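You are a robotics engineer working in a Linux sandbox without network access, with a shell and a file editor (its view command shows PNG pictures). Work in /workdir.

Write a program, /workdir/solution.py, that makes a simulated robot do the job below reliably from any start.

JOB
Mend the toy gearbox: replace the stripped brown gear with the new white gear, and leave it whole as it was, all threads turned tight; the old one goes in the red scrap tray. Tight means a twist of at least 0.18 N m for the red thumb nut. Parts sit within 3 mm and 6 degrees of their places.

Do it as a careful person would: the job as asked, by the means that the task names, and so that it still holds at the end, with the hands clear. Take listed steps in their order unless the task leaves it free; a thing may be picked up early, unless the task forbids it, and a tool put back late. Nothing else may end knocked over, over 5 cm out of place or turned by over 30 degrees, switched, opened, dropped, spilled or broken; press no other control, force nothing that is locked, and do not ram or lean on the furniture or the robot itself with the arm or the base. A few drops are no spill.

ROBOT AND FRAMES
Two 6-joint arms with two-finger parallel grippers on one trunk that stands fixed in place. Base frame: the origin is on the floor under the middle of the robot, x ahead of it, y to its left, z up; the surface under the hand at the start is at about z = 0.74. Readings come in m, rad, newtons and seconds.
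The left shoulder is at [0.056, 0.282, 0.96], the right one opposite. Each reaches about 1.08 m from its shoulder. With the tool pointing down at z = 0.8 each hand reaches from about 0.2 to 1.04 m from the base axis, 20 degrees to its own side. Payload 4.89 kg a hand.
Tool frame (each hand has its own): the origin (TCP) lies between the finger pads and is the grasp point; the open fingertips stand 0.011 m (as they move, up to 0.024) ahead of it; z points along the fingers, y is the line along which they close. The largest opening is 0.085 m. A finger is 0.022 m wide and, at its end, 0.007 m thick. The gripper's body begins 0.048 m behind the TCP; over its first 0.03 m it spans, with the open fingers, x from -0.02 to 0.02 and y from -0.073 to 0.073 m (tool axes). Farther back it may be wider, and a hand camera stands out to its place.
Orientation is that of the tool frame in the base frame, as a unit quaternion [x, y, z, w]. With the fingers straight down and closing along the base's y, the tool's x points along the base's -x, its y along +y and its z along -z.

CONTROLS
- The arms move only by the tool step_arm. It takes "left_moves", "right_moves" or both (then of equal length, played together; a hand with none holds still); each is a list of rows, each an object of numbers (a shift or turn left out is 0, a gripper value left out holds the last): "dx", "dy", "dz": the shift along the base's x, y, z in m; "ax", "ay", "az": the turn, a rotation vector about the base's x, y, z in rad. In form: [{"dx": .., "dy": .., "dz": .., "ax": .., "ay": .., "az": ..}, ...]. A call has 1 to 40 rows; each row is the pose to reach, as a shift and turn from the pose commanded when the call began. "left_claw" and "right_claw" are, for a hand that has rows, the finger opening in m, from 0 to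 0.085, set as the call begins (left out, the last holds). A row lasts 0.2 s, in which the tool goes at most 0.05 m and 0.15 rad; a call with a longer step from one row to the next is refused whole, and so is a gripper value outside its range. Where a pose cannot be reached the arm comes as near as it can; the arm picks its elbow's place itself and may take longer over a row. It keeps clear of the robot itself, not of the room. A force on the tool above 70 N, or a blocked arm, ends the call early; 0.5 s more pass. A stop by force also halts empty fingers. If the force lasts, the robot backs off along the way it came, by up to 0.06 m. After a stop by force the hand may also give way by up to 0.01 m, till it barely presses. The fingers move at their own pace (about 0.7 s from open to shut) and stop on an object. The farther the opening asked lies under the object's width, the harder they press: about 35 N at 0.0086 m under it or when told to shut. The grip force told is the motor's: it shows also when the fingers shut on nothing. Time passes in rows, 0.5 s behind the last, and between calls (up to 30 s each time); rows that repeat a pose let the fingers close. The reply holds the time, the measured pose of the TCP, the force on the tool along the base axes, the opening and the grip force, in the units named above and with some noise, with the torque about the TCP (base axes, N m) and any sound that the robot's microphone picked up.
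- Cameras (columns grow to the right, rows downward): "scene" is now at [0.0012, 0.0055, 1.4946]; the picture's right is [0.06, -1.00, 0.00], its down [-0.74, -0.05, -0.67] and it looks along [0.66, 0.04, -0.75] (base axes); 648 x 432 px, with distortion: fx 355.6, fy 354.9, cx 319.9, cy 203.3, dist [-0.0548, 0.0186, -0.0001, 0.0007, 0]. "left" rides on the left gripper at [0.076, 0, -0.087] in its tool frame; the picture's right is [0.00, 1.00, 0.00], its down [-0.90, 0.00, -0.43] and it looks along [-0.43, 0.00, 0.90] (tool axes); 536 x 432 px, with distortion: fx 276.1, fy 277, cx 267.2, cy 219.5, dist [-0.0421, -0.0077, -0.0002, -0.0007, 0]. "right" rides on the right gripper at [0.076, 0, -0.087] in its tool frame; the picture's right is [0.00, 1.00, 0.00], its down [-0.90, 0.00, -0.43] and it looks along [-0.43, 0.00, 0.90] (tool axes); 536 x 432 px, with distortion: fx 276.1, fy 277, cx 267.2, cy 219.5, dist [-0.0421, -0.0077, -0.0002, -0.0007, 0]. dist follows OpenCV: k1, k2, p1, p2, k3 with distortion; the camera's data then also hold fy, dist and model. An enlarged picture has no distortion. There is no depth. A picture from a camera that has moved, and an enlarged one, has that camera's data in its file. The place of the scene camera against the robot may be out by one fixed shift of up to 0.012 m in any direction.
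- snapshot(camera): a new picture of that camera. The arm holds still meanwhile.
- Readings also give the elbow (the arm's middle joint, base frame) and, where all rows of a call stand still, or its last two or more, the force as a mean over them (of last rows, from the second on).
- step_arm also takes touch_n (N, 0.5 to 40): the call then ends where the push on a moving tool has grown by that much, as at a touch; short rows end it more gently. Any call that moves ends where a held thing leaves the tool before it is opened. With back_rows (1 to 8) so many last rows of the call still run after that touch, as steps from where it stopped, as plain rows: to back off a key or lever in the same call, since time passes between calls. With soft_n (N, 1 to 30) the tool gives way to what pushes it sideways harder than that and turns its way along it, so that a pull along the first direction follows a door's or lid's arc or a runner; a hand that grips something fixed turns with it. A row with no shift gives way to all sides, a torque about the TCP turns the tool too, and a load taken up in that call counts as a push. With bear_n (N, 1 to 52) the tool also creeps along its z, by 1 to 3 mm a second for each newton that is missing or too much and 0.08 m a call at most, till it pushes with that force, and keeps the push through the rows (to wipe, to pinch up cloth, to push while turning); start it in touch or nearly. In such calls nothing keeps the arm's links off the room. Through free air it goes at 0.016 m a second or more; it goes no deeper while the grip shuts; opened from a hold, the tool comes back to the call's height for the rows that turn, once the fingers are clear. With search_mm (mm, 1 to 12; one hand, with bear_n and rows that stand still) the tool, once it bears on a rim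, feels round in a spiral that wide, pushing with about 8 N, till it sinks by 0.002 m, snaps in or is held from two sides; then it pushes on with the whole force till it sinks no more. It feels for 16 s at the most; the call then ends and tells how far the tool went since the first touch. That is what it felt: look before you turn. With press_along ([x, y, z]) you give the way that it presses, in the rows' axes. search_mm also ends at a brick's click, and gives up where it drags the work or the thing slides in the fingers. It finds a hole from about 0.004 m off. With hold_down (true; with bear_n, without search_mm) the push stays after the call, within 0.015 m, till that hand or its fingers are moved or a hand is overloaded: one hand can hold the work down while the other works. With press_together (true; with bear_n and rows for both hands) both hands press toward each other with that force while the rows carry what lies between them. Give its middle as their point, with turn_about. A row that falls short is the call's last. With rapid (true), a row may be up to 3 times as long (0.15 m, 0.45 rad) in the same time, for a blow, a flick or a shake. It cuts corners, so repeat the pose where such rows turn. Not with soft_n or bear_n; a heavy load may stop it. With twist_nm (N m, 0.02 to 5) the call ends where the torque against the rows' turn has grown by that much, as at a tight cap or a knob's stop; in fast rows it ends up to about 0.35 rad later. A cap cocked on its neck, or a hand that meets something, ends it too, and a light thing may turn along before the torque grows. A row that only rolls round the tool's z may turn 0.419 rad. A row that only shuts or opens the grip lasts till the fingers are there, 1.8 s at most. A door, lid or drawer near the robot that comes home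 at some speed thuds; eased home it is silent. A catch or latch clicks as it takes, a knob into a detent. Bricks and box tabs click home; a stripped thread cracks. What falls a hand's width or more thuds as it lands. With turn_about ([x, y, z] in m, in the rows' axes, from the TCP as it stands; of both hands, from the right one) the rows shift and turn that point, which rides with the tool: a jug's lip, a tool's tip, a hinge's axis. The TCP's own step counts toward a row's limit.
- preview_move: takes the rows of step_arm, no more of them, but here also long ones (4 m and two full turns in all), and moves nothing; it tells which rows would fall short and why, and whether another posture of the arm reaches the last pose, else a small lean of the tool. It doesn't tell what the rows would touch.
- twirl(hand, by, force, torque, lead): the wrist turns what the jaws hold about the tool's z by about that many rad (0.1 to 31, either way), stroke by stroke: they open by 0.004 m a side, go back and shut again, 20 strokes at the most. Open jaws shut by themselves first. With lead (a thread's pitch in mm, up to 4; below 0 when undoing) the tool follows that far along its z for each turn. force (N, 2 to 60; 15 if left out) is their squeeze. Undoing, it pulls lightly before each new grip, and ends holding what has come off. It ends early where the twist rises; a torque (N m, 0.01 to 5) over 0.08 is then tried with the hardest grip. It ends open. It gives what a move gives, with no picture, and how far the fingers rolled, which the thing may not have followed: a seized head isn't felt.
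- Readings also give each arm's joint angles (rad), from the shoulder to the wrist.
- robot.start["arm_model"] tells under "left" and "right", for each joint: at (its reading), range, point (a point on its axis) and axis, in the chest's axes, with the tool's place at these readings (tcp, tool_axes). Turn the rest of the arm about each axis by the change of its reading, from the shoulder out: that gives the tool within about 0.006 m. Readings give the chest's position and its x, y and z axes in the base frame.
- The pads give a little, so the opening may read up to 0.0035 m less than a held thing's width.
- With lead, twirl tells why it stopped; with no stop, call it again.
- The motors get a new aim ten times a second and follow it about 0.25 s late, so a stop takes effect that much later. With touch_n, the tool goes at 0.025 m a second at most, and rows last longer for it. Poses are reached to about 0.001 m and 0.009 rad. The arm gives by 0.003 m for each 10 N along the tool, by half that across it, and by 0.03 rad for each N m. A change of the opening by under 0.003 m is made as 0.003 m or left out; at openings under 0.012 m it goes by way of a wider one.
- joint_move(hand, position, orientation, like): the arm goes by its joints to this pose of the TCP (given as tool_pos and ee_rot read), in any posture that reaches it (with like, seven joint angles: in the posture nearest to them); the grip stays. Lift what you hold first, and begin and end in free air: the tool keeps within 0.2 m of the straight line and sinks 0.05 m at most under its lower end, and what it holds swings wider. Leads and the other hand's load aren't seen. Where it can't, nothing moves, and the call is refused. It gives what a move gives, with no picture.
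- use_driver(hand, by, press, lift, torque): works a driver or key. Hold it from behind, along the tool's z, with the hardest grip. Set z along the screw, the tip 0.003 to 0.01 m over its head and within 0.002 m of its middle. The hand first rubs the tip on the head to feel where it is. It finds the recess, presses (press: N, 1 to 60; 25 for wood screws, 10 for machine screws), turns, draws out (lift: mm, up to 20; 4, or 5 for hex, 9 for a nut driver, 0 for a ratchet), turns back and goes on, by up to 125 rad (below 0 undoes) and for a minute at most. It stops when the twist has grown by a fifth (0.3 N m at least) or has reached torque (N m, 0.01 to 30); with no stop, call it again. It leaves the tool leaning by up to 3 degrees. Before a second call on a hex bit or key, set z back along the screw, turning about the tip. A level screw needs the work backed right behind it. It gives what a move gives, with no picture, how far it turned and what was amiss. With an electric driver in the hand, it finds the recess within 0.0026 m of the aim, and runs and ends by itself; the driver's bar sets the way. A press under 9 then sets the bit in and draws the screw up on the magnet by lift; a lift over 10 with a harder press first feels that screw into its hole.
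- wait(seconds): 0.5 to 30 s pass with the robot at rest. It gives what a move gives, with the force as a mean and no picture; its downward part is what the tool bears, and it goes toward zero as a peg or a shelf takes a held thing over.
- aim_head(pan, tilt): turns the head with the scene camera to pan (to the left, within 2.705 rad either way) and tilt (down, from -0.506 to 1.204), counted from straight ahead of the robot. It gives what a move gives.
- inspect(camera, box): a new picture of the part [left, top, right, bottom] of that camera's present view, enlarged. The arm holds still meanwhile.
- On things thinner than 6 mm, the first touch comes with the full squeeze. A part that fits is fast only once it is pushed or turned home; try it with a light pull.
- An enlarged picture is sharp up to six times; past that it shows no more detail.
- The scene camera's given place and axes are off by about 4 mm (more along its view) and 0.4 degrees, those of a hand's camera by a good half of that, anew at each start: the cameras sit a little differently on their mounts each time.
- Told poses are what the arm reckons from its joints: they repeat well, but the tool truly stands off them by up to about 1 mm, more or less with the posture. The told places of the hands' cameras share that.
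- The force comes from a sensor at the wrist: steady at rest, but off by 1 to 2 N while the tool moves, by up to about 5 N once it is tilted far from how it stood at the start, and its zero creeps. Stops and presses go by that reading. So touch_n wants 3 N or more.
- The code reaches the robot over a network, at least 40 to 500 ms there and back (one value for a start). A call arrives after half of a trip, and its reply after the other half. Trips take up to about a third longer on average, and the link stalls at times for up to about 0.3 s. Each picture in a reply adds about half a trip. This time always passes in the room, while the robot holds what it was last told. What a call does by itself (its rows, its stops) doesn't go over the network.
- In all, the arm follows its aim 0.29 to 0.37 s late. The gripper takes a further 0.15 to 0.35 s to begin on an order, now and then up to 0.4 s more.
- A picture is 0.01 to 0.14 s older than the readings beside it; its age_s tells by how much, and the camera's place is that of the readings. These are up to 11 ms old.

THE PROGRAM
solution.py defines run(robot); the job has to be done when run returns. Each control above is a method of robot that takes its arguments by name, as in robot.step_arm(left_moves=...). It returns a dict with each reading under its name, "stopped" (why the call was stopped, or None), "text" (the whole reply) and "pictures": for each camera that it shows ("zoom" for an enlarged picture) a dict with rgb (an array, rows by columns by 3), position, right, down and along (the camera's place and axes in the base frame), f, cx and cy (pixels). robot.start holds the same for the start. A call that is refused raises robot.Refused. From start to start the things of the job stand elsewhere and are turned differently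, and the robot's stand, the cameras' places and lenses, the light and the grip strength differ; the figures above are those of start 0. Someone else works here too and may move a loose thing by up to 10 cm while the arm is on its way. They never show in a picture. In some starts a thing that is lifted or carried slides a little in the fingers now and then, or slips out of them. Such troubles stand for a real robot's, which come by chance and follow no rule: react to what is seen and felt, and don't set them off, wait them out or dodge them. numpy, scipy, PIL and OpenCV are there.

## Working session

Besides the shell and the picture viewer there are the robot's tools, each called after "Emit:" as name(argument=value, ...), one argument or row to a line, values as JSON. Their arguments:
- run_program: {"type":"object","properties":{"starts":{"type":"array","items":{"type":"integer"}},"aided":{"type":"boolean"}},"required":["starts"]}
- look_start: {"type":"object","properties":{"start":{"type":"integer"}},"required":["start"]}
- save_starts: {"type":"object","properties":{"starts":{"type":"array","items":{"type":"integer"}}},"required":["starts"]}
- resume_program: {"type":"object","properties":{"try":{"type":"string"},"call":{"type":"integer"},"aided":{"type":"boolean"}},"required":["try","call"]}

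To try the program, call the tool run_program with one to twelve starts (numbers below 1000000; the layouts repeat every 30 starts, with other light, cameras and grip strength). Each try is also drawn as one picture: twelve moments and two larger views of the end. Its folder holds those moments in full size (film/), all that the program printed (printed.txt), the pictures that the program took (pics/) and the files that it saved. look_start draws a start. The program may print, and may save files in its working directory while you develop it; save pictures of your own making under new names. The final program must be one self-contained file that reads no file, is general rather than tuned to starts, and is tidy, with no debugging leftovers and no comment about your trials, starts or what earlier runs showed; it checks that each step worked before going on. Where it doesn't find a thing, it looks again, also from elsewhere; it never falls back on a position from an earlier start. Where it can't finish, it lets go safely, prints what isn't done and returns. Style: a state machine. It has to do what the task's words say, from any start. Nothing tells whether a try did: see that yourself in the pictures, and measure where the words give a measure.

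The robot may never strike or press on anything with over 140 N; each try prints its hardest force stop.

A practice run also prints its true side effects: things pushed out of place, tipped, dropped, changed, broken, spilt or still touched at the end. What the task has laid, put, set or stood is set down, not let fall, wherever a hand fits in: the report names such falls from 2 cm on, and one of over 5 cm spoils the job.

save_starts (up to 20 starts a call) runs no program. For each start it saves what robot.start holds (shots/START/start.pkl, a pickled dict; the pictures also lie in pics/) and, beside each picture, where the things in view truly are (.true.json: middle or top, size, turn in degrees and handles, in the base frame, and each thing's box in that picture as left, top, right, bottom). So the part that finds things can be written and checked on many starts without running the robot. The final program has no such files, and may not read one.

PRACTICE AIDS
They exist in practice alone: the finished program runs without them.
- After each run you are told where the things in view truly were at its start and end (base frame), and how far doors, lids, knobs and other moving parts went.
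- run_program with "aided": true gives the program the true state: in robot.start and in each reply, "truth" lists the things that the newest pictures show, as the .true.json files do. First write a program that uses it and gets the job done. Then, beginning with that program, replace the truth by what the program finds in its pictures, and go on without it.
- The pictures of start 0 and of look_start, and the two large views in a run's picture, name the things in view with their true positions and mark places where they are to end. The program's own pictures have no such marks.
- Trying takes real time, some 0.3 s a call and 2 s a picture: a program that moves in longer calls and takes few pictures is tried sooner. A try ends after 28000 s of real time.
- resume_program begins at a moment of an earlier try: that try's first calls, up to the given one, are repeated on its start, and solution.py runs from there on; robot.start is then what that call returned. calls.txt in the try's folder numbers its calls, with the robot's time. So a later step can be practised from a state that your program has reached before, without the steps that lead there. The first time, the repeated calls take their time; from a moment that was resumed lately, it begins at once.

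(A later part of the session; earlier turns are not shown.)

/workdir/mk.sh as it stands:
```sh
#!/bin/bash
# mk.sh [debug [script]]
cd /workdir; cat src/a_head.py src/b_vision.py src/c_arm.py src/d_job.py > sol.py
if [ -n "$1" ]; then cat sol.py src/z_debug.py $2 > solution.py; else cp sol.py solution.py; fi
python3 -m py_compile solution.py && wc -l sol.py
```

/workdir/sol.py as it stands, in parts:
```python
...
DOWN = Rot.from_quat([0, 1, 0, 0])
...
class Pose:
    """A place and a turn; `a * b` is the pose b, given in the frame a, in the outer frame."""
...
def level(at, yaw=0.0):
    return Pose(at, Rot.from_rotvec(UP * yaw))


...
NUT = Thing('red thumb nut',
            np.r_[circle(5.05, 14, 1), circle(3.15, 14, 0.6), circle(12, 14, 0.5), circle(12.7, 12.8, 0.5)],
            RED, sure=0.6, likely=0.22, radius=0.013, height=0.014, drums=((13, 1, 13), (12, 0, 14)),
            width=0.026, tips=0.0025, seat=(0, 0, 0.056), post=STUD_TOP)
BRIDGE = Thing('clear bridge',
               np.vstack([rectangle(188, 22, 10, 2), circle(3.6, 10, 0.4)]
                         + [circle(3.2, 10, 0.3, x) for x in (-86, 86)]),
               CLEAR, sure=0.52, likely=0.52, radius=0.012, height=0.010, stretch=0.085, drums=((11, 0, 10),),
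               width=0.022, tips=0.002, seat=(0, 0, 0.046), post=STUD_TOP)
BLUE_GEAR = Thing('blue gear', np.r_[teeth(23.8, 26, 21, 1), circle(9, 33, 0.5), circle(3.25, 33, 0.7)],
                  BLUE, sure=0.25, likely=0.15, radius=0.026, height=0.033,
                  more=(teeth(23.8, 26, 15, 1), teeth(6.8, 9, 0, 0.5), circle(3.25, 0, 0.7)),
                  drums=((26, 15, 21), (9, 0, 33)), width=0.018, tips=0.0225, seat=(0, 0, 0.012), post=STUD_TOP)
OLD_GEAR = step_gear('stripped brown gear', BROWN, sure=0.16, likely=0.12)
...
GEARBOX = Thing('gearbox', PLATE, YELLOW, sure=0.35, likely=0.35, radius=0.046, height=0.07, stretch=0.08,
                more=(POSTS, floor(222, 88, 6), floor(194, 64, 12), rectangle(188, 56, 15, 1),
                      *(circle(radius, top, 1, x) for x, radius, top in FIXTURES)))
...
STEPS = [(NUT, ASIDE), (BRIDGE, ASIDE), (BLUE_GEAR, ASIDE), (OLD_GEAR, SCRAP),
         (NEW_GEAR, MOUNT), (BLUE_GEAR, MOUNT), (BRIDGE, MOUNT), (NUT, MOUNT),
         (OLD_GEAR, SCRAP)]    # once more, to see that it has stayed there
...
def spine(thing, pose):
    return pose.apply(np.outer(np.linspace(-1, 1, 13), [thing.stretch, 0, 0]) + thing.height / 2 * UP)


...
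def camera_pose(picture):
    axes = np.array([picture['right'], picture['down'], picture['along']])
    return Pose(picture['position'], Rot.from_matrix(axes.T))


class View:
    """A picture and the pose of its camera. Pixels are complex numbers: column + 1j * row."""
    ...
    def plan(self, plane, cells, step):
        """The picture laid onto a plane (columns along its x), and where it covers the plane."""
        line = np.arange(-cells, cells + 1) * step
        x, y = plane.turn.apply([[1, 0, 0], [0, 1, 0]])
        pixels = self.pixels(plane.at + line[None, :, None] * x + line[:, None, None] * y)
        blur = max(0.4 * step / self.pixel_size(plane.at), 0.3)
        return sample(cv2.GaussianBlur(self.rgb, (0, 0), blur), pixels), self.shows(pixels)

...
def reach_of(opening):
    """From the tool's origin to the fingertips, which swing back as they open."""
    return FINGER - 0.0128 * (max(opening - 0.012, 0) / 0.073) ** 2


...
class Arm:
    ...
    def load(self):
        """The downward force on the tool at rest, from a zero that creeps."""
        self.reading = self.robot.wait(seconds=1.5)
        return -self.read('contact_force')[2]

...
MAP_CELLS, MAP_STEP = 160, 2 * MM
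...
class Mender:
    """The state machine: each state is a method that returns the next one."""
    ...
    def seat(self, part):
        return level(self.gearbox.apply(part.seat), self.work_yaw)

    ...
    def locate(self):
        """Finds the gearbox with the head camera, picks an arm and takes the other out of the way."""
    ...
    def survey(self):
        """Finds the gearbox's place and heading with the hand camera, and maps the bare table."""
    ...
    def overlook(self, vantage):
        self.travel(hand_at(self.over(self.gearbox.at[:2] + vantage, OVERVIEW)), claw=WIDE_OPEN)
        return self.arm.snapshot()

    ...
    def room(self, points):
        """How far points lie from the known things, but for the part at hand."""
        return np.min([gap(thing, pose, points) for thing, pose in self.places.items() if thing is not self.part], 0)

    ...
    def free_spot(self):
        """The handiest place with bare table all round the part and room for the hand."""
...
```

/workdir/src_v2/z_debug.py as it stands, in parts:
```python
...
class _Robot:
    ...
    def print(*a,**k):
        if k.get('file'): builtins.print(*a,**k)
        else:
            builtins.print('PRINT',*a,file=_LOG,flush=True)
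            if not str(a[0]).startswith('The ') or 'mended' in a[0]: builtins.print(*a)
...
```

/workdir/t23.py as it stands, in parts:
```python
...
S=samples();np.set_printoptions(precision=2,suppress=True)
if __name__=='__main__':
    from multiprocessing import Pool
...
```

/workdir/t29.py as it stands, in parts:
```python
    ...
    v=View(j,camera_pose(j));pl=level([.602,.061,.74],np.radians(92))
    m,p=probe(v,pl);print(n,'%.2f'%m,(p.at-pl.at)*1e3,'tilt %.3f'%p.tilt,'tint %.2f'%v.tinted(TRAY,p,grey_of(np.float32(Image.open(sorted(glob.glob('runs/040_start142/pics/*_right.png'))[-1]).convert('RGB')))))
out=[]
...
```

Emit:
run_program(
  starts=[170,171,172,173,174,175,176,177,178,179],
)

```text
start 170: the program ran to its end; ended at 735 s after 193 calls; force stops 0; side effects: none; picture: runs/049_start170/film.png
truly, at the start (base frame, m): gearbox case middle [0.672, -0.13, 0.776], turned -90.0 degrees; new white gear middle [0.577, -0.295, 0.751], turned -10.0 degrees; orange gear middle [0.672, -0.158, 0.759], turned -90.0 degrees; green gear middle [0.672, -0.191, 0.762], turned -90.0 degrees; blue gear middle [0.672, -0.13, 0.768], turned -90.0 degrees; clear bridge middle [0.672, -0.13, 0.791], turned -90.0 degrees; red thumb nut middle [0.672, -0.13, 0.803], turned -90.0 degrees; stripped brown gear middle [0.672, -0.096, 0.763], turned -90.0 degrees; scrap tray top [0.53, 0.068, 0.744], turned -90.0 degrees; circuit board middle [0.652, -0.495, 0.748], turned 0.0 degrees; red scrap tray middle [0.53, 0.068, 0.752], turned -90.0 degrees; red lamp lens middle [0.537, -0.505, 0.747], turned -90.0 degrees; green power button middle [0.537, -0.56, 0.752], turned -90.0 degrees; gearbox leaflet middle [0.965, -0.156, 0.873], turned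 -79.0 degrees; handset cover middle [0.777, -0.68, 0.76], turned -90.0 degrees; handset case middle [0.547, -0.68, 0.748], turned -90.0 degrees
truly, at the end (base frame, m): gearbox case middle [0.672, -0.129, 0.776], turned -90.0 degrees; new white gear middle [0.672, -0.096, 0.763], turned -10.0 degrees; orange gear middle [0.672, -0.158, 0.759], turned -90.0 degrees; green gear middle [0.672, -0.191, 0.762], turned -89.0 degrees; blue gear middle [0.672, -0.13, 0.768], turned -89.0 degrees; clear bridge middle [0.672, -0.13, 0.791], turned -90.0 degrees; red thumb nut middle [0.672, -0.129, 0.803], turned 73.0 degrees; stripped brown gear middle [0.53, 0.069, 0.755], turned -89.0 degrees; scrap tray top [0.53, 0.068, 0.744], turned -90.0 degrees; red scrap tray middle [0.53, 0.068, 0.752], turned -90.0 degrees; gearbox leaflet middle [0.965, -0.156, 0.873], turned -79.0 degrees; circuit board middle [0.652, -0.495, 0.748], turned 0.0 degrees
The red thumb nut is laid aside.
The clear bridge is laid aside.
The blue gear is laid aside.
The stripped brown gear is in the scrap tray.
The new white gear is mounted.
The blue gear is mounted.
The clear bridge is mounted.
The red thumb nut is mounted.
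The stripped brown gear is in the scrap tray.
The gearbox is mended.

start 171: the program ran to its end; ended at 677 s after 192 calls; force stops 0; side effects: none; picture: runs/049_start171/film.png
truly, at the start (base frame, m): gearbox case middle [0.722, -0.13, 0.776], turned -90.0 degrees; new white gear middle [0.635, -0.258, 0.751], turned 124.0 degrees; orange gear middle [0.722, -0.158, 0.759], turned -90.0 degrees; green gear middle [0.722, -0.191, 0.762], turned -90.0 degrees; blue gear middle [0.722, -0.13, 0.768], turned -90.0 degrees; clear bridge middle [0.722, -0.13, 0.791], turned -90.0 degrees; red thumb nut middle [0.722, -0.13, 0.803], turned -90.0 degrees; stripped brown gear middle [0.722, -0.096, 0.763], turned -90.0 degrees; scrap tray top [0.59, 0.055, 0.744], turned -104.0 degrees; red scrap tray middle [0.59, 0.055, 0.752], turned -104.0 degrees; circuit board middle [0.702, -0.495, 0.748], turned 0.0 degrees; red lamp lens middle [0.587, -0.505, 0.747], turned -90.0 degrees; green power button middle [0.587, -0.56, 0.752], turned -90.0 degrees; handset case middle [0.597, -0.68, 0.748], turned -90.0 degrees
truly, at the end (base frame, m): gearbox case middle [0.722, -0.13, 0.776], turned -90.0 degrees; new white gear middle [0.722, -0.096, 0.763], turned 124.0 degrees; orange gear middle [0.722, -0.158, 0.759], turned -89.0 degrees; green gear middle [0.722, -0.191, 0.762], turned -89.0 degrees; blue gear middle [0.722, -0.13, 0.768], turned -90.0 degrees; clear bridge middle [0.722, -0.13, 0.791], turned -90.0 degrees; red thumb nut middle [0.722, -0.13, 0.803], turned 72.0 degrees; stripped brown gear middle [0.59, 0.055, 0.755], turned -90.0 degrees; scrap tray top [0.59, 0.055, 0.744], turned -104.0 degrees; red scrap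 tray middle [0.59, 0.055, 0.752], turned -104.0 degrees; gearbox leaflet middle [1.013, -0.113, 0.873], turned -109.0 degrees; circuit board middle [0.702, -0.495, 0.748], turned 0.0 degrees
The red thumb nut is laid aside.
The clear bridge is laid aside.
The blue gear is laid aside.
The stripped brown gear is in the scrap tray.
The new white gear is mounted.
The blue gear is mounted.
The clear bridge is mounted.
The red thumb nut is mounted.
The stripped brown gear is in the scrap tray.
The gearbox is mended.

start 172: the program ran to its end; ended at 306 s after 68 calls; force stops 0; side effects: none; picture: runs/049_start172/film.png
truly, at the start (base frame, m): gearbox case middle [0.722, -0.03, 0.776], turned -90.0 degrees; new white gear middle [0.602, -0.06, 0.751], turned 54.0 degrees; orange gear middle [0.722, -0.059, 0.759], turned -90.0 degrees; green gear middle [0.722, -0.092, 0.762], turned -90.0 degrees; blue gear middle [0.722, -0.03, 0.768], turned -90.0 degrees; clear bridge middle [0.722, -0.03, 0.791], turned -90.0 degrees; red thumb nut middle [0.722, -0.03, 0.803], turned -90.0 degrees; stripped brown gear middle [0.722, 0.003, 0.763], turned -90.0 degrees; scrap tray top [0.602, 0.061, 0.744], turned -88.0 degrees; red lamp lens middle [0.587, -0.405, 0.747], turned -90.0 degrees; green power button middle [0.587, -0.46, 0.752], turned -90.0 degrees; red scrap tray middle [0.602, 0.061, 0.752], turned -88.0 degrees; circuit board middle [0.702, -0.395, 0.748], turned 0.0 degrees
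truly, at the end (base frame, m): gearbox case middle [0.722, -0.03, 0.776], turned -90.0 degrees; new white gear middle [0.602, -0.06, 0.751], turned 54.0 degrees; orange gear middle [0.722, -0.058, 0.759], turned -90.0 degrees; green gear middle [0.722, -0.091, 0.762], turned -90.0 degrees; blue gear middle [0.722, -0.03, 0.768], turned -90.0 degrees; clear bridge middle [0.722, -0.03, 0.791], turned -90.0 degrees; red thumb nut middle [0.6, -0.151, 0.747], turned 72.0 degrees; stripped brown gear middle [0.722, 0.004, 0.763], turned -90.0 degrees; scrap tray top [0.602, 0.061, 0.744], turned -88.0 degrees; red scrap tray middle [0.602, 0.061, 0.752], turned -88.0 degrees; gearbox leaflet middle [0.948, -0.126, 0.873], turned -93.0 degrees; circuit board middle [0.702, -0.395, 0.748], turned 0.0 degrees
The red thumb nut is laid aside.
Stopping: there is no room for the clear bridge.
Not done: clear bridge laid aside; blue gear laid aside; stripped brown gear in the scrap tray; new white gear mounted; blue gear mounted; clear bridge mounted; red thumb nut mounted.

start 173: the program ran to its end; ended at 734 s after 215 calls; force stops 0; side effects: none; picture: runs/049_start173/film.png
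truly, at the start (base frame, m): gearbox case middle [0.772, -0.08, 0.776], turned -90.0 degrees; new white gear middle [0.86, -0.134, 0.751], turned -173.0 degrees; orange gear middle [0.772, -0.109, 0.759], turned -90.0 degrees; green gear middle [0.772, -0.142, 0.762], turned -90.0 degrees; blue gear middle [0.772, -0.08, 0.768], turned -90.0 degrees; clear bridge middle [0.772, -0.08, 0.791], turned -90.0 degrees; red thumb nut middle [0.772, -0.08, 0.803], turned -90.0 degrees; stripped brown gear middle [0.772, -0.047, 0.763], turned -90.0 degrees; scrap tray top [0.641, 0.061, 0.744], turned -106.0 degrees; red lamp lens middle [0.637, -0.455, 0.747], turned -90.0 degrees; green power button middle [0.637, -0.51, 0.752], turned -90.0 degrees; circuit board middle [0.752, -0.445, 0.748], turned 0.0 degrees; red scrap tray middle [0.641, 0.061, 0.752], turned -106.0 degrees; handset case middle [0.647, -0.63, 0.748], turned -90.0 degrees; handset cover middle [0.877, -0.63, 0.76], turned -90.0 degrees
truly, at the end (base frame, m): gearbox case middle [0.772, -0.08, 0.776], turned -90.0 degrees; new white gear middle [0.772, -0.046, 0.763], turned 97.0 degrees; orange gear middle [0.772, -0.108, 0.759], turned -90.0 degrees; green gear middle [0.772, -0.141, 0.762], turned -90.0 degrees; blue gear middle [0.771, -0.08, 0.768], turned -85.0 degrees; clear bridge middle [0.772, -0.08, 0.791], turned -90.0 degrees; red thumb nut middle [0.772, -0.08, 0.803], turned 73.0 degrees; stripped brown gear middle [0.641, 0.062, 0.755], turned -90.0 degrees; scrap tray top [0.641, 0.061, 0.744], turned -106.0 degrees; red scrap tray middle [0.641, 0.061, 0.752], turned -106.0 degrees; gearbox leaflet middle [1.016, -0.079, 0.873], turned -89.0 degrees; circuit board middle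 [0.752, -0.445, 0.748], turned 0.0 degrees
The red thumb nut is laid aside.
The clear bridge is laid aside.
The blue gear is laid aside.
The stripped brown gear is in the scrap tray.
The new white gear is mounted.
Trying again: the fingers missed the blue gear.
The blue gear is mounted.
The clear bridge is mounted.
The red thumb nut is mounted.
The stripped brown gear is in the scrap tray.
The gearbox is mended.

start 174: the program ran to its end; ended at 718 s after 194 calls; force stops 0; side effects: none; picture: runs/049_start174/film.png
truly, at the start (base frame, m): gearbox case middle [0.772, -0.03, 0.776], turned -90.0 degrees; new white gear middle [0.874, -0.133, 0.751], turned -53.0 degrees; orange gear middle [0.772, -0.059, 0.759], turned -90.0 degrees; green gear middle [0.772, -0.092, 0.762], turned -90.0 degrees; blue gear middle [0.772, -0.03, 0.768], turned -90.0 degrees; clear bridge middle [0.772, -0.03, 0.791], turned -90.0 degrees; red thumb nut middle [0.772, -0.03, 0.803], turned -90.0 degrees; stripped brown gear middle [0.772, 0.003, 0.763], turned -90.0 degrees; scrap tray top [0.623, 0.1, 0.744], turned -87.0 degrees; red lamp lens middle [0.637, -0.405, 0.747], turned -90.0 degrees; green power button middle [0.637, -0.46, 0.752], turned -90.0 degrees; red scrap tray middle [0.623, 0.1, 0.752], turned -87.0 degrees; circuit board middle [0.752, -0.395, 0.748], turned 0.0 degrees; handset case middle [0.647, -0.58, 0.748], turned -90.0 degrees
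truly, at the end (base frame, m): gearbox case middle [0.772, -0.03, 0.776], turned -90.0 degrees; new white gear middle [0.772, 0.003, 0.763], turned -143.0 degrees; orange gear middle [0.772, -0.059, 0.759], turned -90.0 degrees; green gear middle [0.773, -0.091, 0.762], turned -89.0 degrees; blue gear middle [0.772, -0.03, 0.768], turned -89.0 degrees; clear bridge middle [0.772, -0.03, 0.791], turned -89.0 degrees; red thumb nut middle [0.772, -0.03, 0.803], turned 57.0 degrees; stripped brown gear middle [0.623, 0.101, 0.755], turned -90.0 degrees; scrap tray top [0.623, 0.1, 0.744], turned -87.0 degrees; red scrap tray middle [0.623, 0.1, 0.752], turned -87.0 degrees; gearbox leaflet middle [1.078, -0.012, 0.873], turned -87.0 degrees; circuit board middle [0.752, -0.395, 0.748], turned 0.0 degrees
Trying again: the red thumb nut slipped out of the fingers.
Trying again: stopped in row 3 (right hand): the held thing left the tool; the commanded pose is now the measured one.
The red thumb nut is laid aside.
The clear bridge is laid aside.
The blue gear is laid aside.
The stripped brown gear is in the scrap tray.
The new white gear is mounted.
The blue gear is mounted.
The clear bridge is mounted.
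The red thumb nut is mounted.
The stripped brown gear is in the scrap tray.
The gearbox is mended.

start 175: the program ran to its end; ended at 728 s after 219 calls; force stops 0; side effects: none; picture: runs/049_start175/film.png
truly, at the start (base frame, m): gearbox case middle [0.772, -0.13, 0.776], turned -90.0 degrees; new white gear middle [0.881, 0.007, 0.751], turned 46.0 degrees; orange gear middle [0.772, -0.158, 0.759], turned -90.0 degrees; green gear middle [0.772, -0.191, 0.762], turned -90.0 degrees; blue gear middle [0.772, -0.13, 0.768], turned -90.0 degrees; clear bridge middle [0.772, -0.13, 0.791], turned -90.0 degrees; red thumb nut middle [0.772, -0.13, 0.803], turned -90.0 degrees; stripped brown gear middle [0.772, -0.096, 0.763], turned -90.0 degrees; scrap tray top [0.641, -0.194, 0.744], turned -2.0 degrees; circuit board middle [0.752, -0.495, 0.748], turned 0.0 degrees; red lamp lens middle [0.637, -0.505, 0.747], turned -90.0 degrees; red scrap tray middle [0.641, -0.194, 0.752], turned -2.0 degrees; green power button middle [0.637, -0.56, 0.752], turned -90.0 degrees; handset case middle [0.647, -0.68, 0.748], turned -90.0 degrees
truly, at the end (base frame, m): gearbox case middle [0.772, -0.13, 0.776], turned -90.0 degrees; new white gear middle [0.771, -0.097, 0.763], turned -73.0 degrees; orange gear middle [0.772, -0.158, 0.759], turned -89.0 degrees; green gear middle [0.773, -0.191, 0.762], turned -89.0 degrees; blue gear middle [0.772, -0.13, 0.768], turned -89.0 degrees; clear bridge middle [0.772, -0.13, 0.791], turned -89.0 degrees; red thumb nut middle [0.772, -0.13, 0.803], turned 68.0 degrees; stripped brown gear middle [0.642, -0.193, 0.755], turned -90.0 degrees; scrap tray top [0.641, -0.194, 0.744], turned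 -2.0 degrees; red scrap tray middle [0.641, -0.194, 0.752], turned -2.0 degrees; gearbox leaflet middle [1.06, -0.111, 0.873], turned -100.0 degrees; circuit board middle [0.752, -0.495, 0.748], turned 0.0 degrees
The red thumb nut is laid aside.
The clear bridge is laid aside.
The blue gear is laid aside.
The stripped brown gear is in the scrap tray.
Trying again: the new white gear is not mounted yet.
The new white gear is mounted.
The blue gear is mounted.
The clear bridge is mounted.
The red thumb nut is mounted.
The stripped brown gear is in the scrap tray.
The gearbox is mended.

start 176: the program ran to its end; ended at 705 s after 192 calls; force stops 0; side effects: none; picture: runs/049_start176/film.png
truly, at the start (base frame, m): gearbox case middle [0.722, -0.03, 0.776], turned -90.0 degrees; new white gear middle [0.704, -0.264, 0.751], turned 142.0 degrees; orange gear middle [0.722, -0.058, 0.759], turned -90.0 degrees; green gear middle [0.722, -0.091, 0.762], turned -90.0 degrees; blue gear middle [0.722, -0.03, 0.768], turned -90.0 degrees; clear bridge middle [0.722, -0.03, 0.791], turned -90.0 degrees; red thumb nut middle [0.722, -0.03, 0.803], turned -90.0 degrees; stripped brown gear middle [0.722, 0.004, 0.763], turned -90.0 degrees; scrap tray top [0.587, -0.04, 0.744], turned -90.0 degrees; circuit board middle [0.702, -0.395, 0.748], turned 0.0 degrees; red lamp lens middle [0.587, -0.405, 0.747], turned -90.0 degrees; green power button middle [0.587, -0.46, 0.752], turned -90.0 degrees; red scrap tray middle [0.587, -0.04, 0.752], turned -90.0 degrees; handset case middle [0.597, -0.58, 0.748], turned -90.0 degrees; handset cover middle [0.827, -0.58, 0.76], turned -90.0 degrees
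truly, at the end (base frame, m): gearbox case middle [0.722, -0.03, 0.776], turned -90.0 degrees; new white gear middle [0.722, 0.003, 0.763], turned 143.0 degrees; orange gear middle [0.722, -0.059, 0.759], turned -90.0 degrees; green gear middle [0.722, -0.092, 0.762], turned -89.0 degrees; blue gear middle [0.722, -0.03, 0.768], turned -89.0 degrees; clear bridge middle [0.722, -0.03, 0.791], turned -89.0 degrees; red thumb nut middle [0.722, -0.03, 0.803], turned 81.0 degrees; stripped brown gear middle [0.588, -0.038, 0.755], turned -90.0 degrees; scrap tray top [0.587, -0.04, 0.744], turned -90.0 degrees; red scrap tray middle [0.587, -0.04, 0.752], turned -90.0 degrees; gearbox leaflet middle [0.944, -0.042, 0.873], turned -88.0 degrees; circuit board middle [0.702, -0.395, 0.748], turned 0.0 degrees
The red thumb nut is laid aside.
The clear bridge is laid aside.
The blue gear is laid aside.
The stripped brown gear is in the scrap tray.
The new white gear is mounted.
The blue gear is mounted.
The clear bridge is mounted.
The red thumb nut is mounted.
The stripped brown gear is in the scrap tray.
The gearbox is mended.

start 177: the program ran to its end; ended at 686 s after 192 calls; force stops 0; side effects: none; picture: runs/049_start177/film.png
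truly, at the start (base frame, m): gearbox case middle [0.672, -0.18, 0.776], turned -90.0 degrees; new white gear middle [0.65, -0.008, 0.751], turned -24.0 degrees; orange gear middle [0.672, -0.208, 0.759], turned -90.0 degrees; green gear middle [0.672, -0.241, 0.762], turned -90.0 degrees; blue gear middle [0.672, -0.18, 0.768], turned -90.0 degrees; clear bridge middle [0.672, -0.18, 0.791], turned -90.0 degrees; red thumb nut middle [0.672, -0.18, 0.803], turned -90.0 degrees; stripped brown gear middle [0.672, -0.146, 0.763], turned -90.0 degrees; scrap tray top [0.546, 0.009, 0.744], turned -102.0 degrees; red scrap tray middle [0.546, 0.009, 0.752], turned -102.0 degrees; circuit board middle [0.652, -0.545, 0.748], turned 0.0 degrees; red lamp lens middle [0.537, -0.555, 0.747], turned -90.0 degrees; green power button middle [0.537, -0.61, 0.752], turned -90.0 degrees; gearbox leaflet middle [0.907, -0.259, 0.873], turned -99.0 degrees
truly, at the end (base frame, m): gearbox case middle [0.672, -0.179, 0.776], turned -90.0 degrees; new white gear middle [0.672, -0.146, 0.763], turned -23.0 degrees; orange gear middle [0.672, -0.208, 0.759], turned -89.0 degrees; green gear middle [0.673, -0.241, 0.762], turned -90.0 degrees; blue gear middle [0.672, -0.179, 0.768], turned -89.0 degrees; clear bridge middle [0.672, -0.179, 0.791], turned -90.0 degrees; red thumb nut middle [0.672, -0.179, 0.803], turned 75.0 degrees; stripped brown gear middle [0.547, 0.011, 0.755], turned -90.0 degrees; scrap tray top [0.546, 0.01, 0.744], turned -102.0 degrees; red scrap tray middle [0.546, 0.01, 0.752], turned -102.0 degrees; gearbox leaflet middle [0.907, -0.259, 0.873], turned -99.0 degrees; circuit board middle [0.652, -0.545, 0.748], turned 0.0 degrees
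The red thumb nut is laid aside.
The clear bridge is laid aside.
The blue gear is laid aside.
The stripped brown gear is in the scrap tray.
The new white gear is mounted.
The blue gear is mounted.
The clear bridge is mounted.
The red thumb nut is mounted.
The stripped brown gear is in the scrap tray.
The gearbox is mended.

start 178: the program ran to its end; ended at 728 s after 210 calls; force stops 0; side effects: none; picture: runs/049_start178/film.png
truly, at the start (base frame, m): gearbox case middle [0.672, -0.03, 0.776], turned -90.0 degrees; new white gear middle [0.515, -0.013, 0.751], turned 72.0 degrees; orange gear middle [0.672, -0.058, 0.759], turned -90.0 degrees; green gear middle [0.672, -0.091, 0.762], turned -90.0 degrees; blue gear middle [0.672, -0.03, 0.768], turned -90.0 degrees; clear bridge middle [0.672, -0.03, 0.791], turned -90.0 degrees; red thumb nut middle [0.672, -0.03, 0.803], turned -90.0 degrees; stripped brown gear middle [0.672, 0.004, 0.763], turned -90.0 degrees; scrap tray top [0.553, 0.141, 0.744], turned -99.0 degrees; circuit board middle [0.652, -0.395, 0.748], turned 0.0 degrees; red scrap tray middle [0.553, 0.141, 0.752], turned -99.0 degrees; red lamp lens middle [0.537, -0.405, 0.747], turned -90.0 degrees; gearbox leaflet middle [0.891, -0.102, 0.873], turned -73.0 degrees; green power button middle [0.537, -0.46, 0.752], turned -90.0 degrees; handset cover middle [0.777, -0.58, 0.76], turned -90.0 degrees; handset leaflet middle [0.941, -0.58, 0.873], turned -90.0 degrees
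truly, at the end (base frame, m): gearbox case middle [0.672, -0.03, 0.776], turned -90.0 degrees; new white gear middle [0.672, 0.004, 0.763], turned 66.0 degrees; orange gear middle [0.672, -0.059, 0.759], turned -90.0 degrees; green gear middle [0.672, -0.092, 0.762], turned -90.0 degrees; blue gear middle [0.672, -0.03, 0.768], turned -89.0 degrees; clear bridge middle [0.672, -0.03, 0.791], turned -90.0 degrees; red thumb nut middle [0.672, -0.03, 0.803], turned 75.0 degrees; stripped brown gear middle [0.553, 0.142, 0.755], turned -90.0 degrees; scrap tray top [0.553, 0.141, 0.744], turned -99.0 degrees; red scrap tray middle [0.553, 0.141, 0.752], turned -99.0 degrees; gearbox leaflet middle [0.891, -0.102, 0.873], turned -73.0 degrees; circuit board middle [0.652, -0.395, 0.748], turned 0.0 degrees
The red thumb nut is laid aside.
The clear bridge is laid aside.
The blue gear is laid aside.
The stripped brown gear is in the scrap tray.
The new white gear is mounted.
The blue gear is mounted.
The clear bridge is mounted.
The red thumb nut is mounted.
The stripped brown gear is in the scrap tray.
The gearbox is mended.

start 179: the program ran to its end; ended at 745 s after 192 calls; force stops 0; side effects: none; picture: runs/049_start179/film.png
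truly, at the start (base frame, m): gearbox case middle [0.822, -0.18, 0.776], turned -90.0 degrees; new white gear middle [0.728, -0.304, 0.751], turned -88.0 degrees; orange gear middle [0.822, -0.209, 0.759], turned -90.0 degrees; green gear middle [0.822, -0.242, 0.762], turned -90.0 degrees; blue gear middle [0.822, -0.18, 0.768], turned -90.0 degrees; clear bridge middle [0.822, -0.18, 0.791], turned -90.0 degrees; red thumb nut middle [0.822, -0.18, 0.803], turned -90.0 degrees; stripped brown gear middle [0.822, -0.147, 0.763], turned -90.0 degrees; scrap tray top [0.702, -0.08, 0.744], turned -121.0 degrees; red scrap tray middle [0.702, -0.08, 0.752], turned -121.0 degrees; red lamp lens middle [0.687, -0.555, 0.747], turned -90.0 degrees; green power button middle [0.687, -0.61, 0.752], turned -90.0 degrees
truly, at the end (base frame, m): gearbox case middle [0.822, -0.18, 0.776], turned -90.0 degrees; new white gear middle [0.822, -0.146, 0.763], turned -86.0 degrees; orange gear middle [0.822, -0.208, 0.759], turned -89.0 degrees; green gear middle [0.823, -0.241, 0.762], turned -89.0 degrees; blue gear middle [0.822, -0.179, 0.768], turned -89.0 degrees; clear bridge middle [0.822, -0.179, 0.791], turned -90.0 degrees; red thumb nut middle [0.822, -0.18, 0.803], turned 73.0 degrees; stripped brown gear middle [0.703, -0.08, 0.755], turned -90.0 degrees; scrap tray top [0.702, -0.08, 0.744], turned -121.0 degrees; red scrap tray middle [0.702, -0.08, 0.752], turned -121.0 degrees; gearbox leaflet middle [1.13, -0.151, 0.873], turned -81.0 degrees; circuit board middle [0.802, -0.545, 0.748], turned 0.0 degrees
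The red thumb nut is laid aside.
The clear bridge is laid aside.
The blue gear is laid aside.
The stripped brown gear is in the scrap tray.
The new white gear is mounted.
The blue gear is mounted.
The clear bridge is mounted.
The red thumb nut is mounted.
The stripped brown gear is in the scrap tray.
The gearbox is mended.
```

```bash
cd /workdir && ls runs/049_start172/pics | head -20; cat runs/049_start172/pics/00[1-4]*.json | head -c 1500; sed -n 1,8p runs/049_start172/calls.txt
```

```text
000_left.json
000_left.png
000_right.json
000_right.png
000_scene.json
000_scene.png
005_right.json
005_right.png
008_zoom.json
008_zoom.png
010_zoom.json
010_zoom.png
013_zoom.json
013_zoom.png
015_zoom.json
015_zoom.png
017_zoom.json
017_zoom.png
020_zoom.json
020_zoom.png
1 1.1 s step_arm
2 5.4 s step_arm
3 8.1 s step_arm
4 8.4 s snapshot
5 10.7 s step_arm
6 11.0 s inspect
7 12.9 s step_arm
8 13.2 s inspectcat: 'runs/049_start172/pics/00[1-4]*.json': No such file or directory
```

View /workdir/runs/049_start172/film.png

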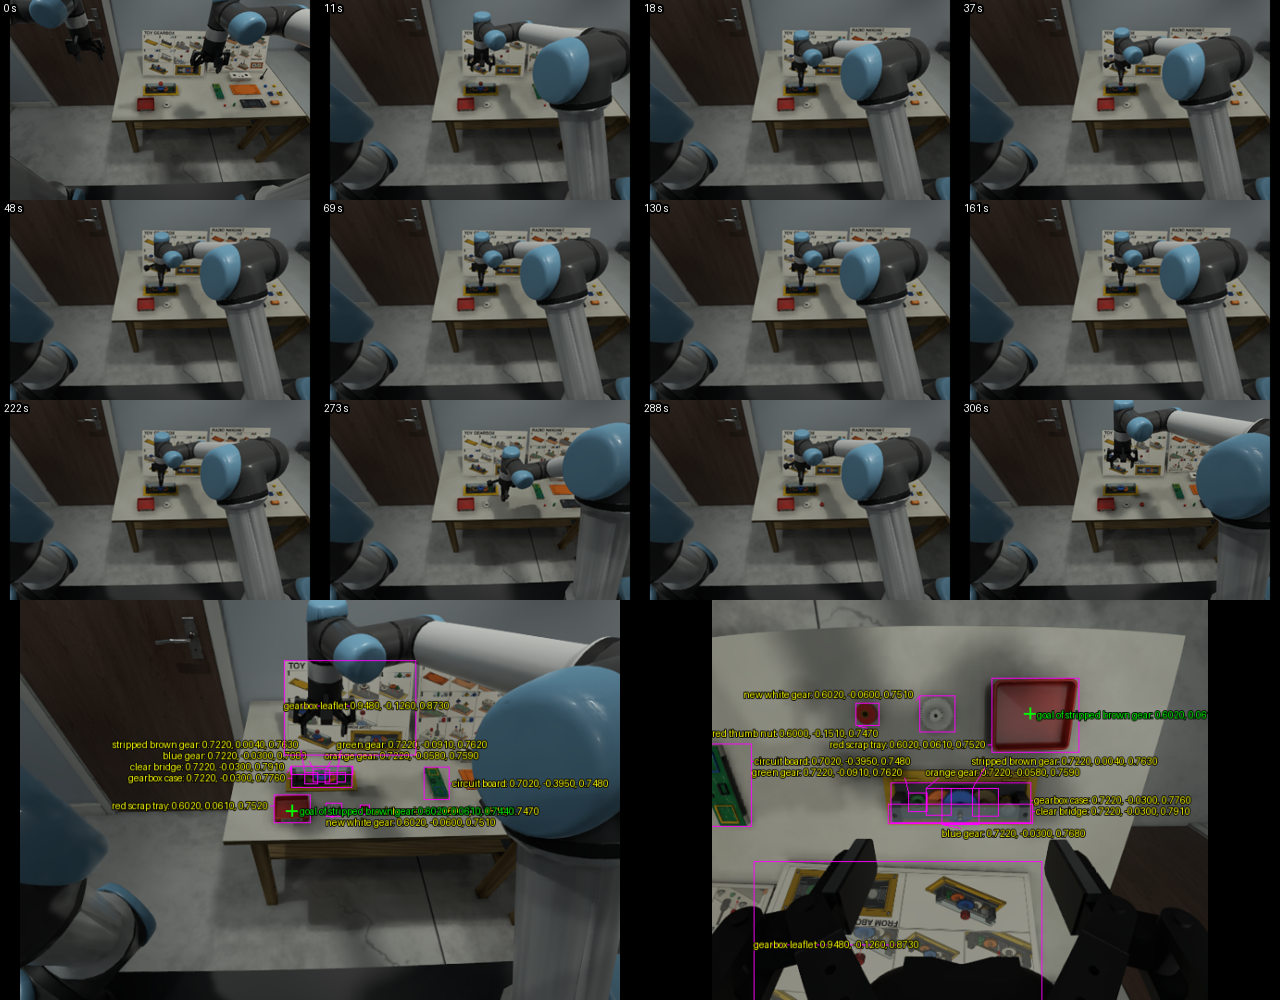

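```bash
cd /workdir && cat runs/049_start172/pics/005_right.json; echo; sed -n 50,70p runs/049_start172/calls.txt; ls runs | sed 's/_start/ /' | awk '{a[$1]=a[$1]" "$2} END{for(k in a) print k":"a[k]}' | sort; python3 -c "
import pickle;d=pickle.load(open('shots/0/start.pkl','rb')) if __import__('os').path.exists('shots/0/start.pkl') else None;print(d and d.keys())"; ls shots
```

```text
{"position": [0.5652, -0.0319, 1.0867], "right": [-0.0008, 1.0, 0.0009], "down": [0.9026, 0.0003, 0.4305], "along": [0.4305, 0.0012, -0.9026], "f": 276.1, "cx": 267.2, "cy": 219.5, "fy": 277.0, "dist": [-0.0421, -0.0077, -0.0002, -0.0007, 0], "model": "radial", "age_s": 0.033}
50 272.8 s step_arm
51 274.1 s step_arm
52 277.9 s step_arm
53 279.6 s step_arm
54 281.6 s step_arm
55 283.1 s step_arm
56 283.4 s inspect
57 285.9 s step_arm
58 286.2 s inspect
59 287.9 s step_arm
60 290.9 s step_arm
61 292.6 s step_arm
62 294.9 s step_arm
63 295.2 s inspect
64 297.4 s step_arm
65 298.9 s step_arm
66 300.9 s step_arm
67 305.2 s step_arm
68 305.5 s snapshot
002: 1
004: 0
005: 0
006: 0
007: 0
008: 0
009: 0
010: 0
011: 0
012: 0
013: 0
014: 1 5
015: 1
016: 11 14 19 2 25 28 3 4 6 7 8 9
017: 3
018: 0 1 11 12 14 19 23 24 25 4 5 6
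019: 4
020: 10 13 15 16 17 18 2 20 3 7 8 9
021: 12 2 4 5
022: 10 3 5 7 8 9
023: 10 11 13 14 3 7
024: 11 3
025: 0 1 15 16 17 18 19 6
026: 30 31 32 33 34 35 36 37 38 39
027: 35
028: 40 41 42 43 44 45 46 47 48 49
029: 50 51 52 53 54 55 56 57 58 59
030: 60 62 65 82
031: 35 50 54 80 84 95
032: 61 63 64 66 67 68
033: 120 121 122 123 124 125 126 127 128 129
034: 123
035: 123
036: 124
037: 129
038: 130 131 132 133 134 135 136 137 138 139
039: 139
040: 140 141 142 143 144 145 146 147 148 149
041: 147
042: 148
043: 142
044: 136 138 142 145 30 49 55 95
045: 150 151 152 153 154 155 156 157 158 159
046: 155
047: 152
048: 160 161 162 163 164 165 166 167 168 169
049: 170 171 172 173 174 175 176 177 178 179
dict_keys(['stopped', 'text', 'time', 'left_tool_pos', 'left_ee_rot', 'left_contact_force', 'left_wrist_torque', 'left_grip_width', 'left_grasp_force', 'left_joint angles', 'left_elbow', 'right_tool_pos', 'right_ee_rot', 'right_contact_force', 'right_wrist_torque', 'right_grip_width', 'right_grasp_force', 'right_joint angles', 'right_elbow', 'chest position', 'chest axes', 'head pan, tilt', 'pictures', 'arm_model'])
0
1
10
11
12
13
14
15
16
17
18
19
2
20
21
22
23
24
25
26
27
28
29
3
4
5
6
7
8
9
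```

```bash
cd /workdir && cat > fs.py <<'E'
import glob,json,pickle,os,numpy as np,importlib
from PIL import Image
import sol
from sol import *
START=pickle.load(open('shots/0/start.pkl','rb'))
class R:
    start=START;Refused=KeyError
def pic(f):
    p=json.load(open(f[:-4]+'.json'));p['rgb']=np.array(Image.open(f).convert('RGB'));return p
def dirs():
    seen={}
    for d in sorted(glob.glob('runs/0[2-9]*')):
        n=int(d[5:8])
        if n<26 or n in(34,35,36,37,39,41,42,46,47): continue
        if [f for f in glob.glob(d+'/pics/*_right.png') if '/000_' not in f]: seen[int(d.split('start')[1])]=d
    return seen
def setup(d):
    f=[f for f in sorted(glob.glob(d+'/pics/*_right.png')) if '/000_' not in f][0]
    p=pic(f);view=View(p,camera_pose(p));m=Mender(R);m.arm=m.arms[0]
    m.places[GEARBOX]=level([p['position'][0]+0.156,p['position'][1],.74])
    m.overlook=lambda v:view
    m.survey();m.view=view
    for part in (NUT, BRIDGE, BLUE_GEAR, OLD_GEAR): m.places[part]=m.seat(part)
    return m
def hold(m,part):
    m.steps=[s for s in STEPS[[p for p,g in STEPS].index(part):]]
    m.held=Pose((0,0,reach_of(part.width)+part.tips),DOWN);m.girth=part.width
    m.arm.reading=dict(m.arm.reading,right_grip_width=part.width-0.001)
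def clearance(m,part,spot):
    pts=spine(part,spot);idx=np.round((pts[:,:2]-m.spots[0,0])/MAP_STEP).astype(int)
    return min(m.bare[idx[:,1],idx[:,0]].min(),m.room(pts).min())-part.radius
def draw(m,spots,name):
    im,cov=m.view.plan(level(np.r_[m.spots[MAP_CELLS,MAP_CELLS],.74]),MAP_CELLS,MAP_STEP);im=im*cov[...,None]
    im=im*(150/np.percentile(im,90));im[m.bare>2*MAP_STEP]*=[.8,1.3,.8]
    im=np.ascontiguousarray(np.uint8(np.clip(im,0,255)))
    for part,s in spots:
        q=np.round((spine(part,s)[:,:2]-m.spots[0,0])/MAP_STEP).astype(int)
        cv2.line(im,tuple(map(int,q[0])),tuple(map(int,q[-1])),{NUT:(255,0,0),BRIDGE:(0,255,255),BLUE_GEAR:(0,0,255)}.get(part,(255,255,0)),int(2*part.radius/MAP_STEP))
    im=np.ascontiguousarray(im.transpose(1,0,2)[::-1,::-1][40:])
    cv2.putText(im,name,(3,14),0,.45,(255,255,0));return im
def one(a):
    n,d=a;m=setup(d);out=[];spots=[]
    for part in (NUT,BRIDGE,BLUE_GEAR):
        hold(m,part)
        try: s=m.free_spot()
        except (GiveUp,Setback) as e: out.append(-1);continue
        out.append(round(clearance(m,part,s)*1e3));m.places[part]=s;spots.append((part,s))
    return n,out,draw(m,spots,'%d L%d %s'%(n,n%30,out))
if __name__=='__main__':
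    from multiprocessing import Pool
    res=Pool(os.cpu_count()).map(one,sorted(dirs().items()))
    res.sort(key=lambda r:min(r[1]))
    print([(r[0],r[1]) for r in res])
    ims=[r[2] for r in res[:18]]
    Image.fromarray(np.vstack([np.hstack(ims[i:i+6]) for i in (0,6,12)])).save('my/fs.png')
E
nproc; time python3 fs.py
```

```text
2
[(172, [32, -1, 28]), (160, [31, 10, 26]), (37, [33, 29, 16]), (122, [31, 29, 16]), (148, [31, 17, 22]), (32, [33, 29, 18]), (35, [35, 29, 18]), (131, [34, 29, 18]), (141, [33, 28, 18]), (150, [38, 29, 18]), (165, [32, 29, 18]), (171, [35, 29, 18]), (178, [31, 28, 18]), (169, [31, 19, 28]), (173, [33, 28, 19]), (42, [37, 29, 20]), (50, [37, 29, 20]), (51, [37, 29, 20]), (120, [29, 31, 20]), (132, [35, 29, 20]), (170, [35, 29, 20]), (40, [34, 21, 27]), (127, [35, 29, 21]), (45, [35, 29, 22]), (130, [33, 22, 26]), (174, [33, 22, 28]), (142, [31, 23, 28]), (67, [29, 29, 24]), (149, [33, 24, 28]), (168, [29, 25, 28]), (176, [32, 26, 29]), (48, [27, 29, 28]), (55, [27, 29, 28]), (162, [33, 28, 27]), (30, [36, 28, 29]), (31, [35, 29, 28]), (33, [40, 28, 28]), (34, [32, 28, 28]), (36, [30, 28, 28]), (38, [31, 28, 28]), (39, [29, 28, 28]), (41, [31, 29, 28]), (43, [30, 29, 28]), (44, [31, 29, 28]), (46, [35, 29, 28]), (47, [29, 28, 28]), (49, [29, 28, 28]), (52, [30, 31, 28]), (53, [33, 29, 28]), (54, [35, 28, 28]), (56, [33, 28, 29]), (57, [35, 29, 28]), (58, [29, 28, 28]), (59, [29, 28, 28]), (61, [36, 29, 28]), (63, [28, 28, 29]), (64, [31, 28, 28]), (66, [37, 29, 28]), (68, [35, 28, 28]), (80, [33, 29, 28]), (84, [32, 28, 28]), (121, [35, 29, 28]), (123, [28, 29, 28]), (124, [39, 28, 28]), (125, [33, 29, 28]), (126, [37, 29, 28]), (128, [39, 28, 29]), (129, [31, 28, 28]), (135, [33, 30, 28]), (136, [33, 29, 28]), (137, [37, 29, 28]), (139,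 [35, 28, 28]), (140, [35, 29, 28]), (143, [35, 29, 28]), (144, [33, 28, 28]), (145, [29, 28, 28]), (146, [31, 28, 29]), (147, [31, 29, 28]), (151, [35, 29, 28]), (153, [30, 28, 28]), (154, [31, 28, 28]), (155, [31, 29, 28]), (156, [33, 28, 28]), (157, [31, 29, 28]), (158, [35, 28, 28]), (159, [35, 28, 28]), (161, [36, 29, 28]), (163, [33, 29, 28]), (164, [35, 28, 29]), (166, [35, 29, 28]), (167, [31, 28, 28]), (175, [37, 29, 28]), (177, [31, 29, 28]), (179, [28, 28, 28]), (95, [33, 29, 29]), (133, [29, 29, 29]), (134, [31, 29, 29]), (138, [29, 29, 29]), (152, [35, 29, 29])]
real	0m29.420s
user	0m53.686s
sys	0m0.782s
```

View /workdir/my/fs.png

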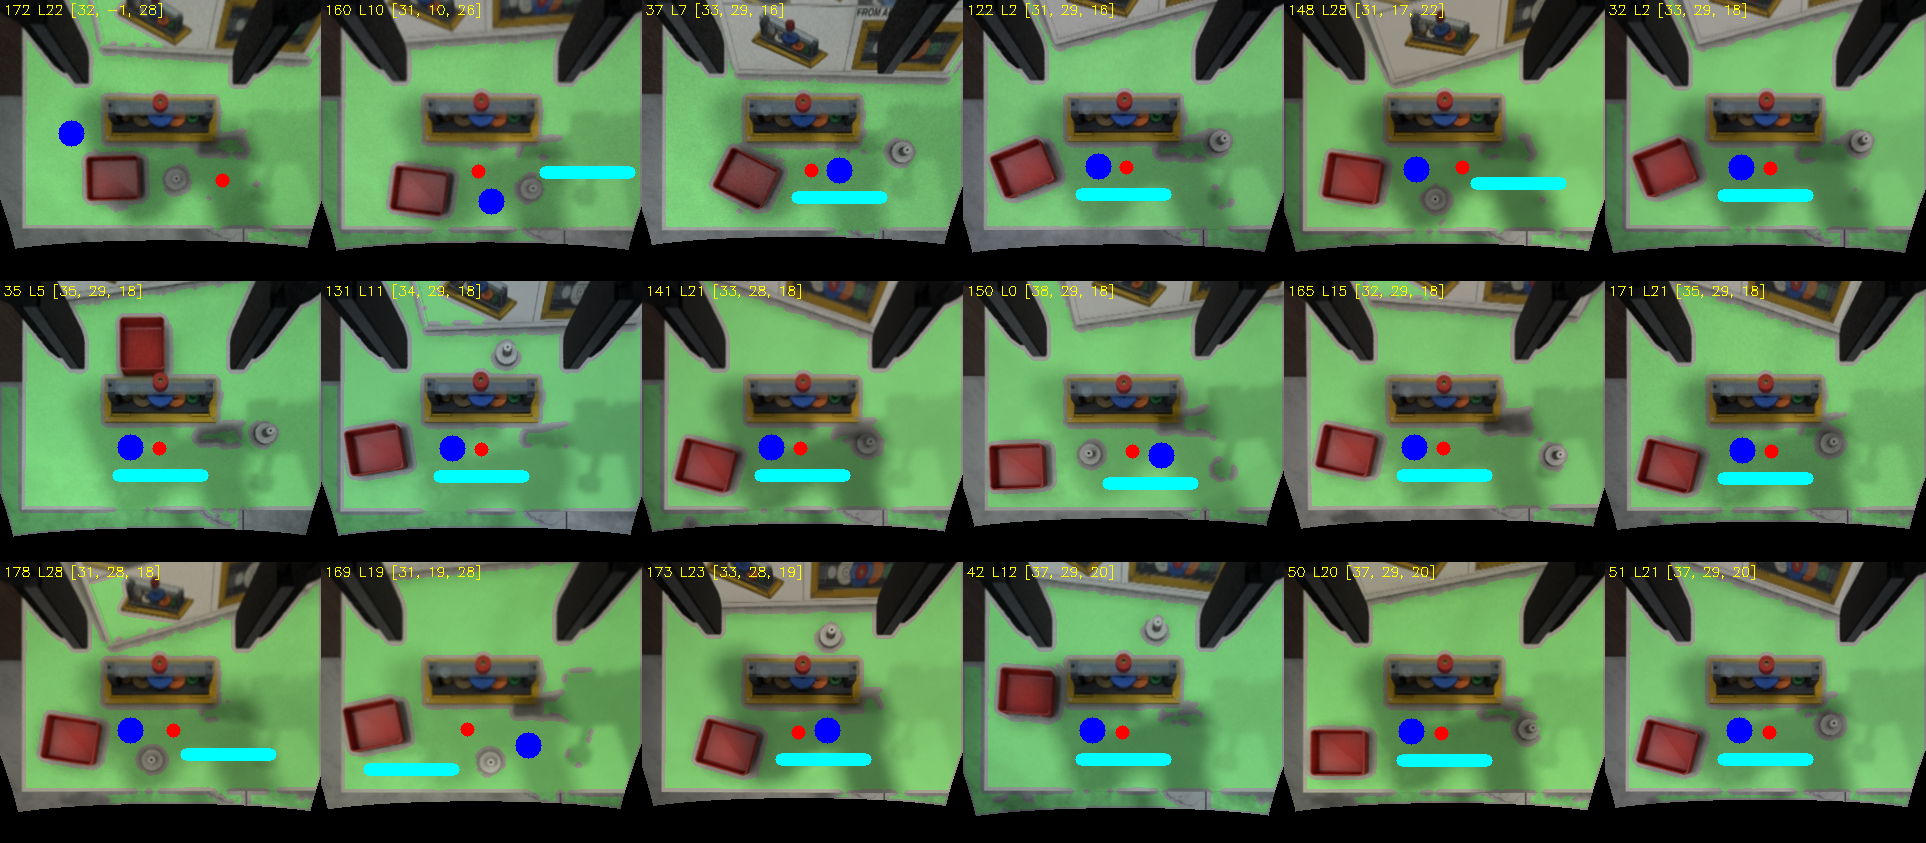

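```bash
cd /workdir && cat > maps.py <<'E'

def _script(m):
    m.locate()
    for v in [(-0.08,0),(-0.08,0.1),(-0.08,-0.12),(0,0.1),(0,-0.12),(-0.14,0.16),(-0.14,-0.18)]: m.overlook(v)
    _T.clear()
E
./mk.sh debug maps.py
```

```text
1319 sol.py
```

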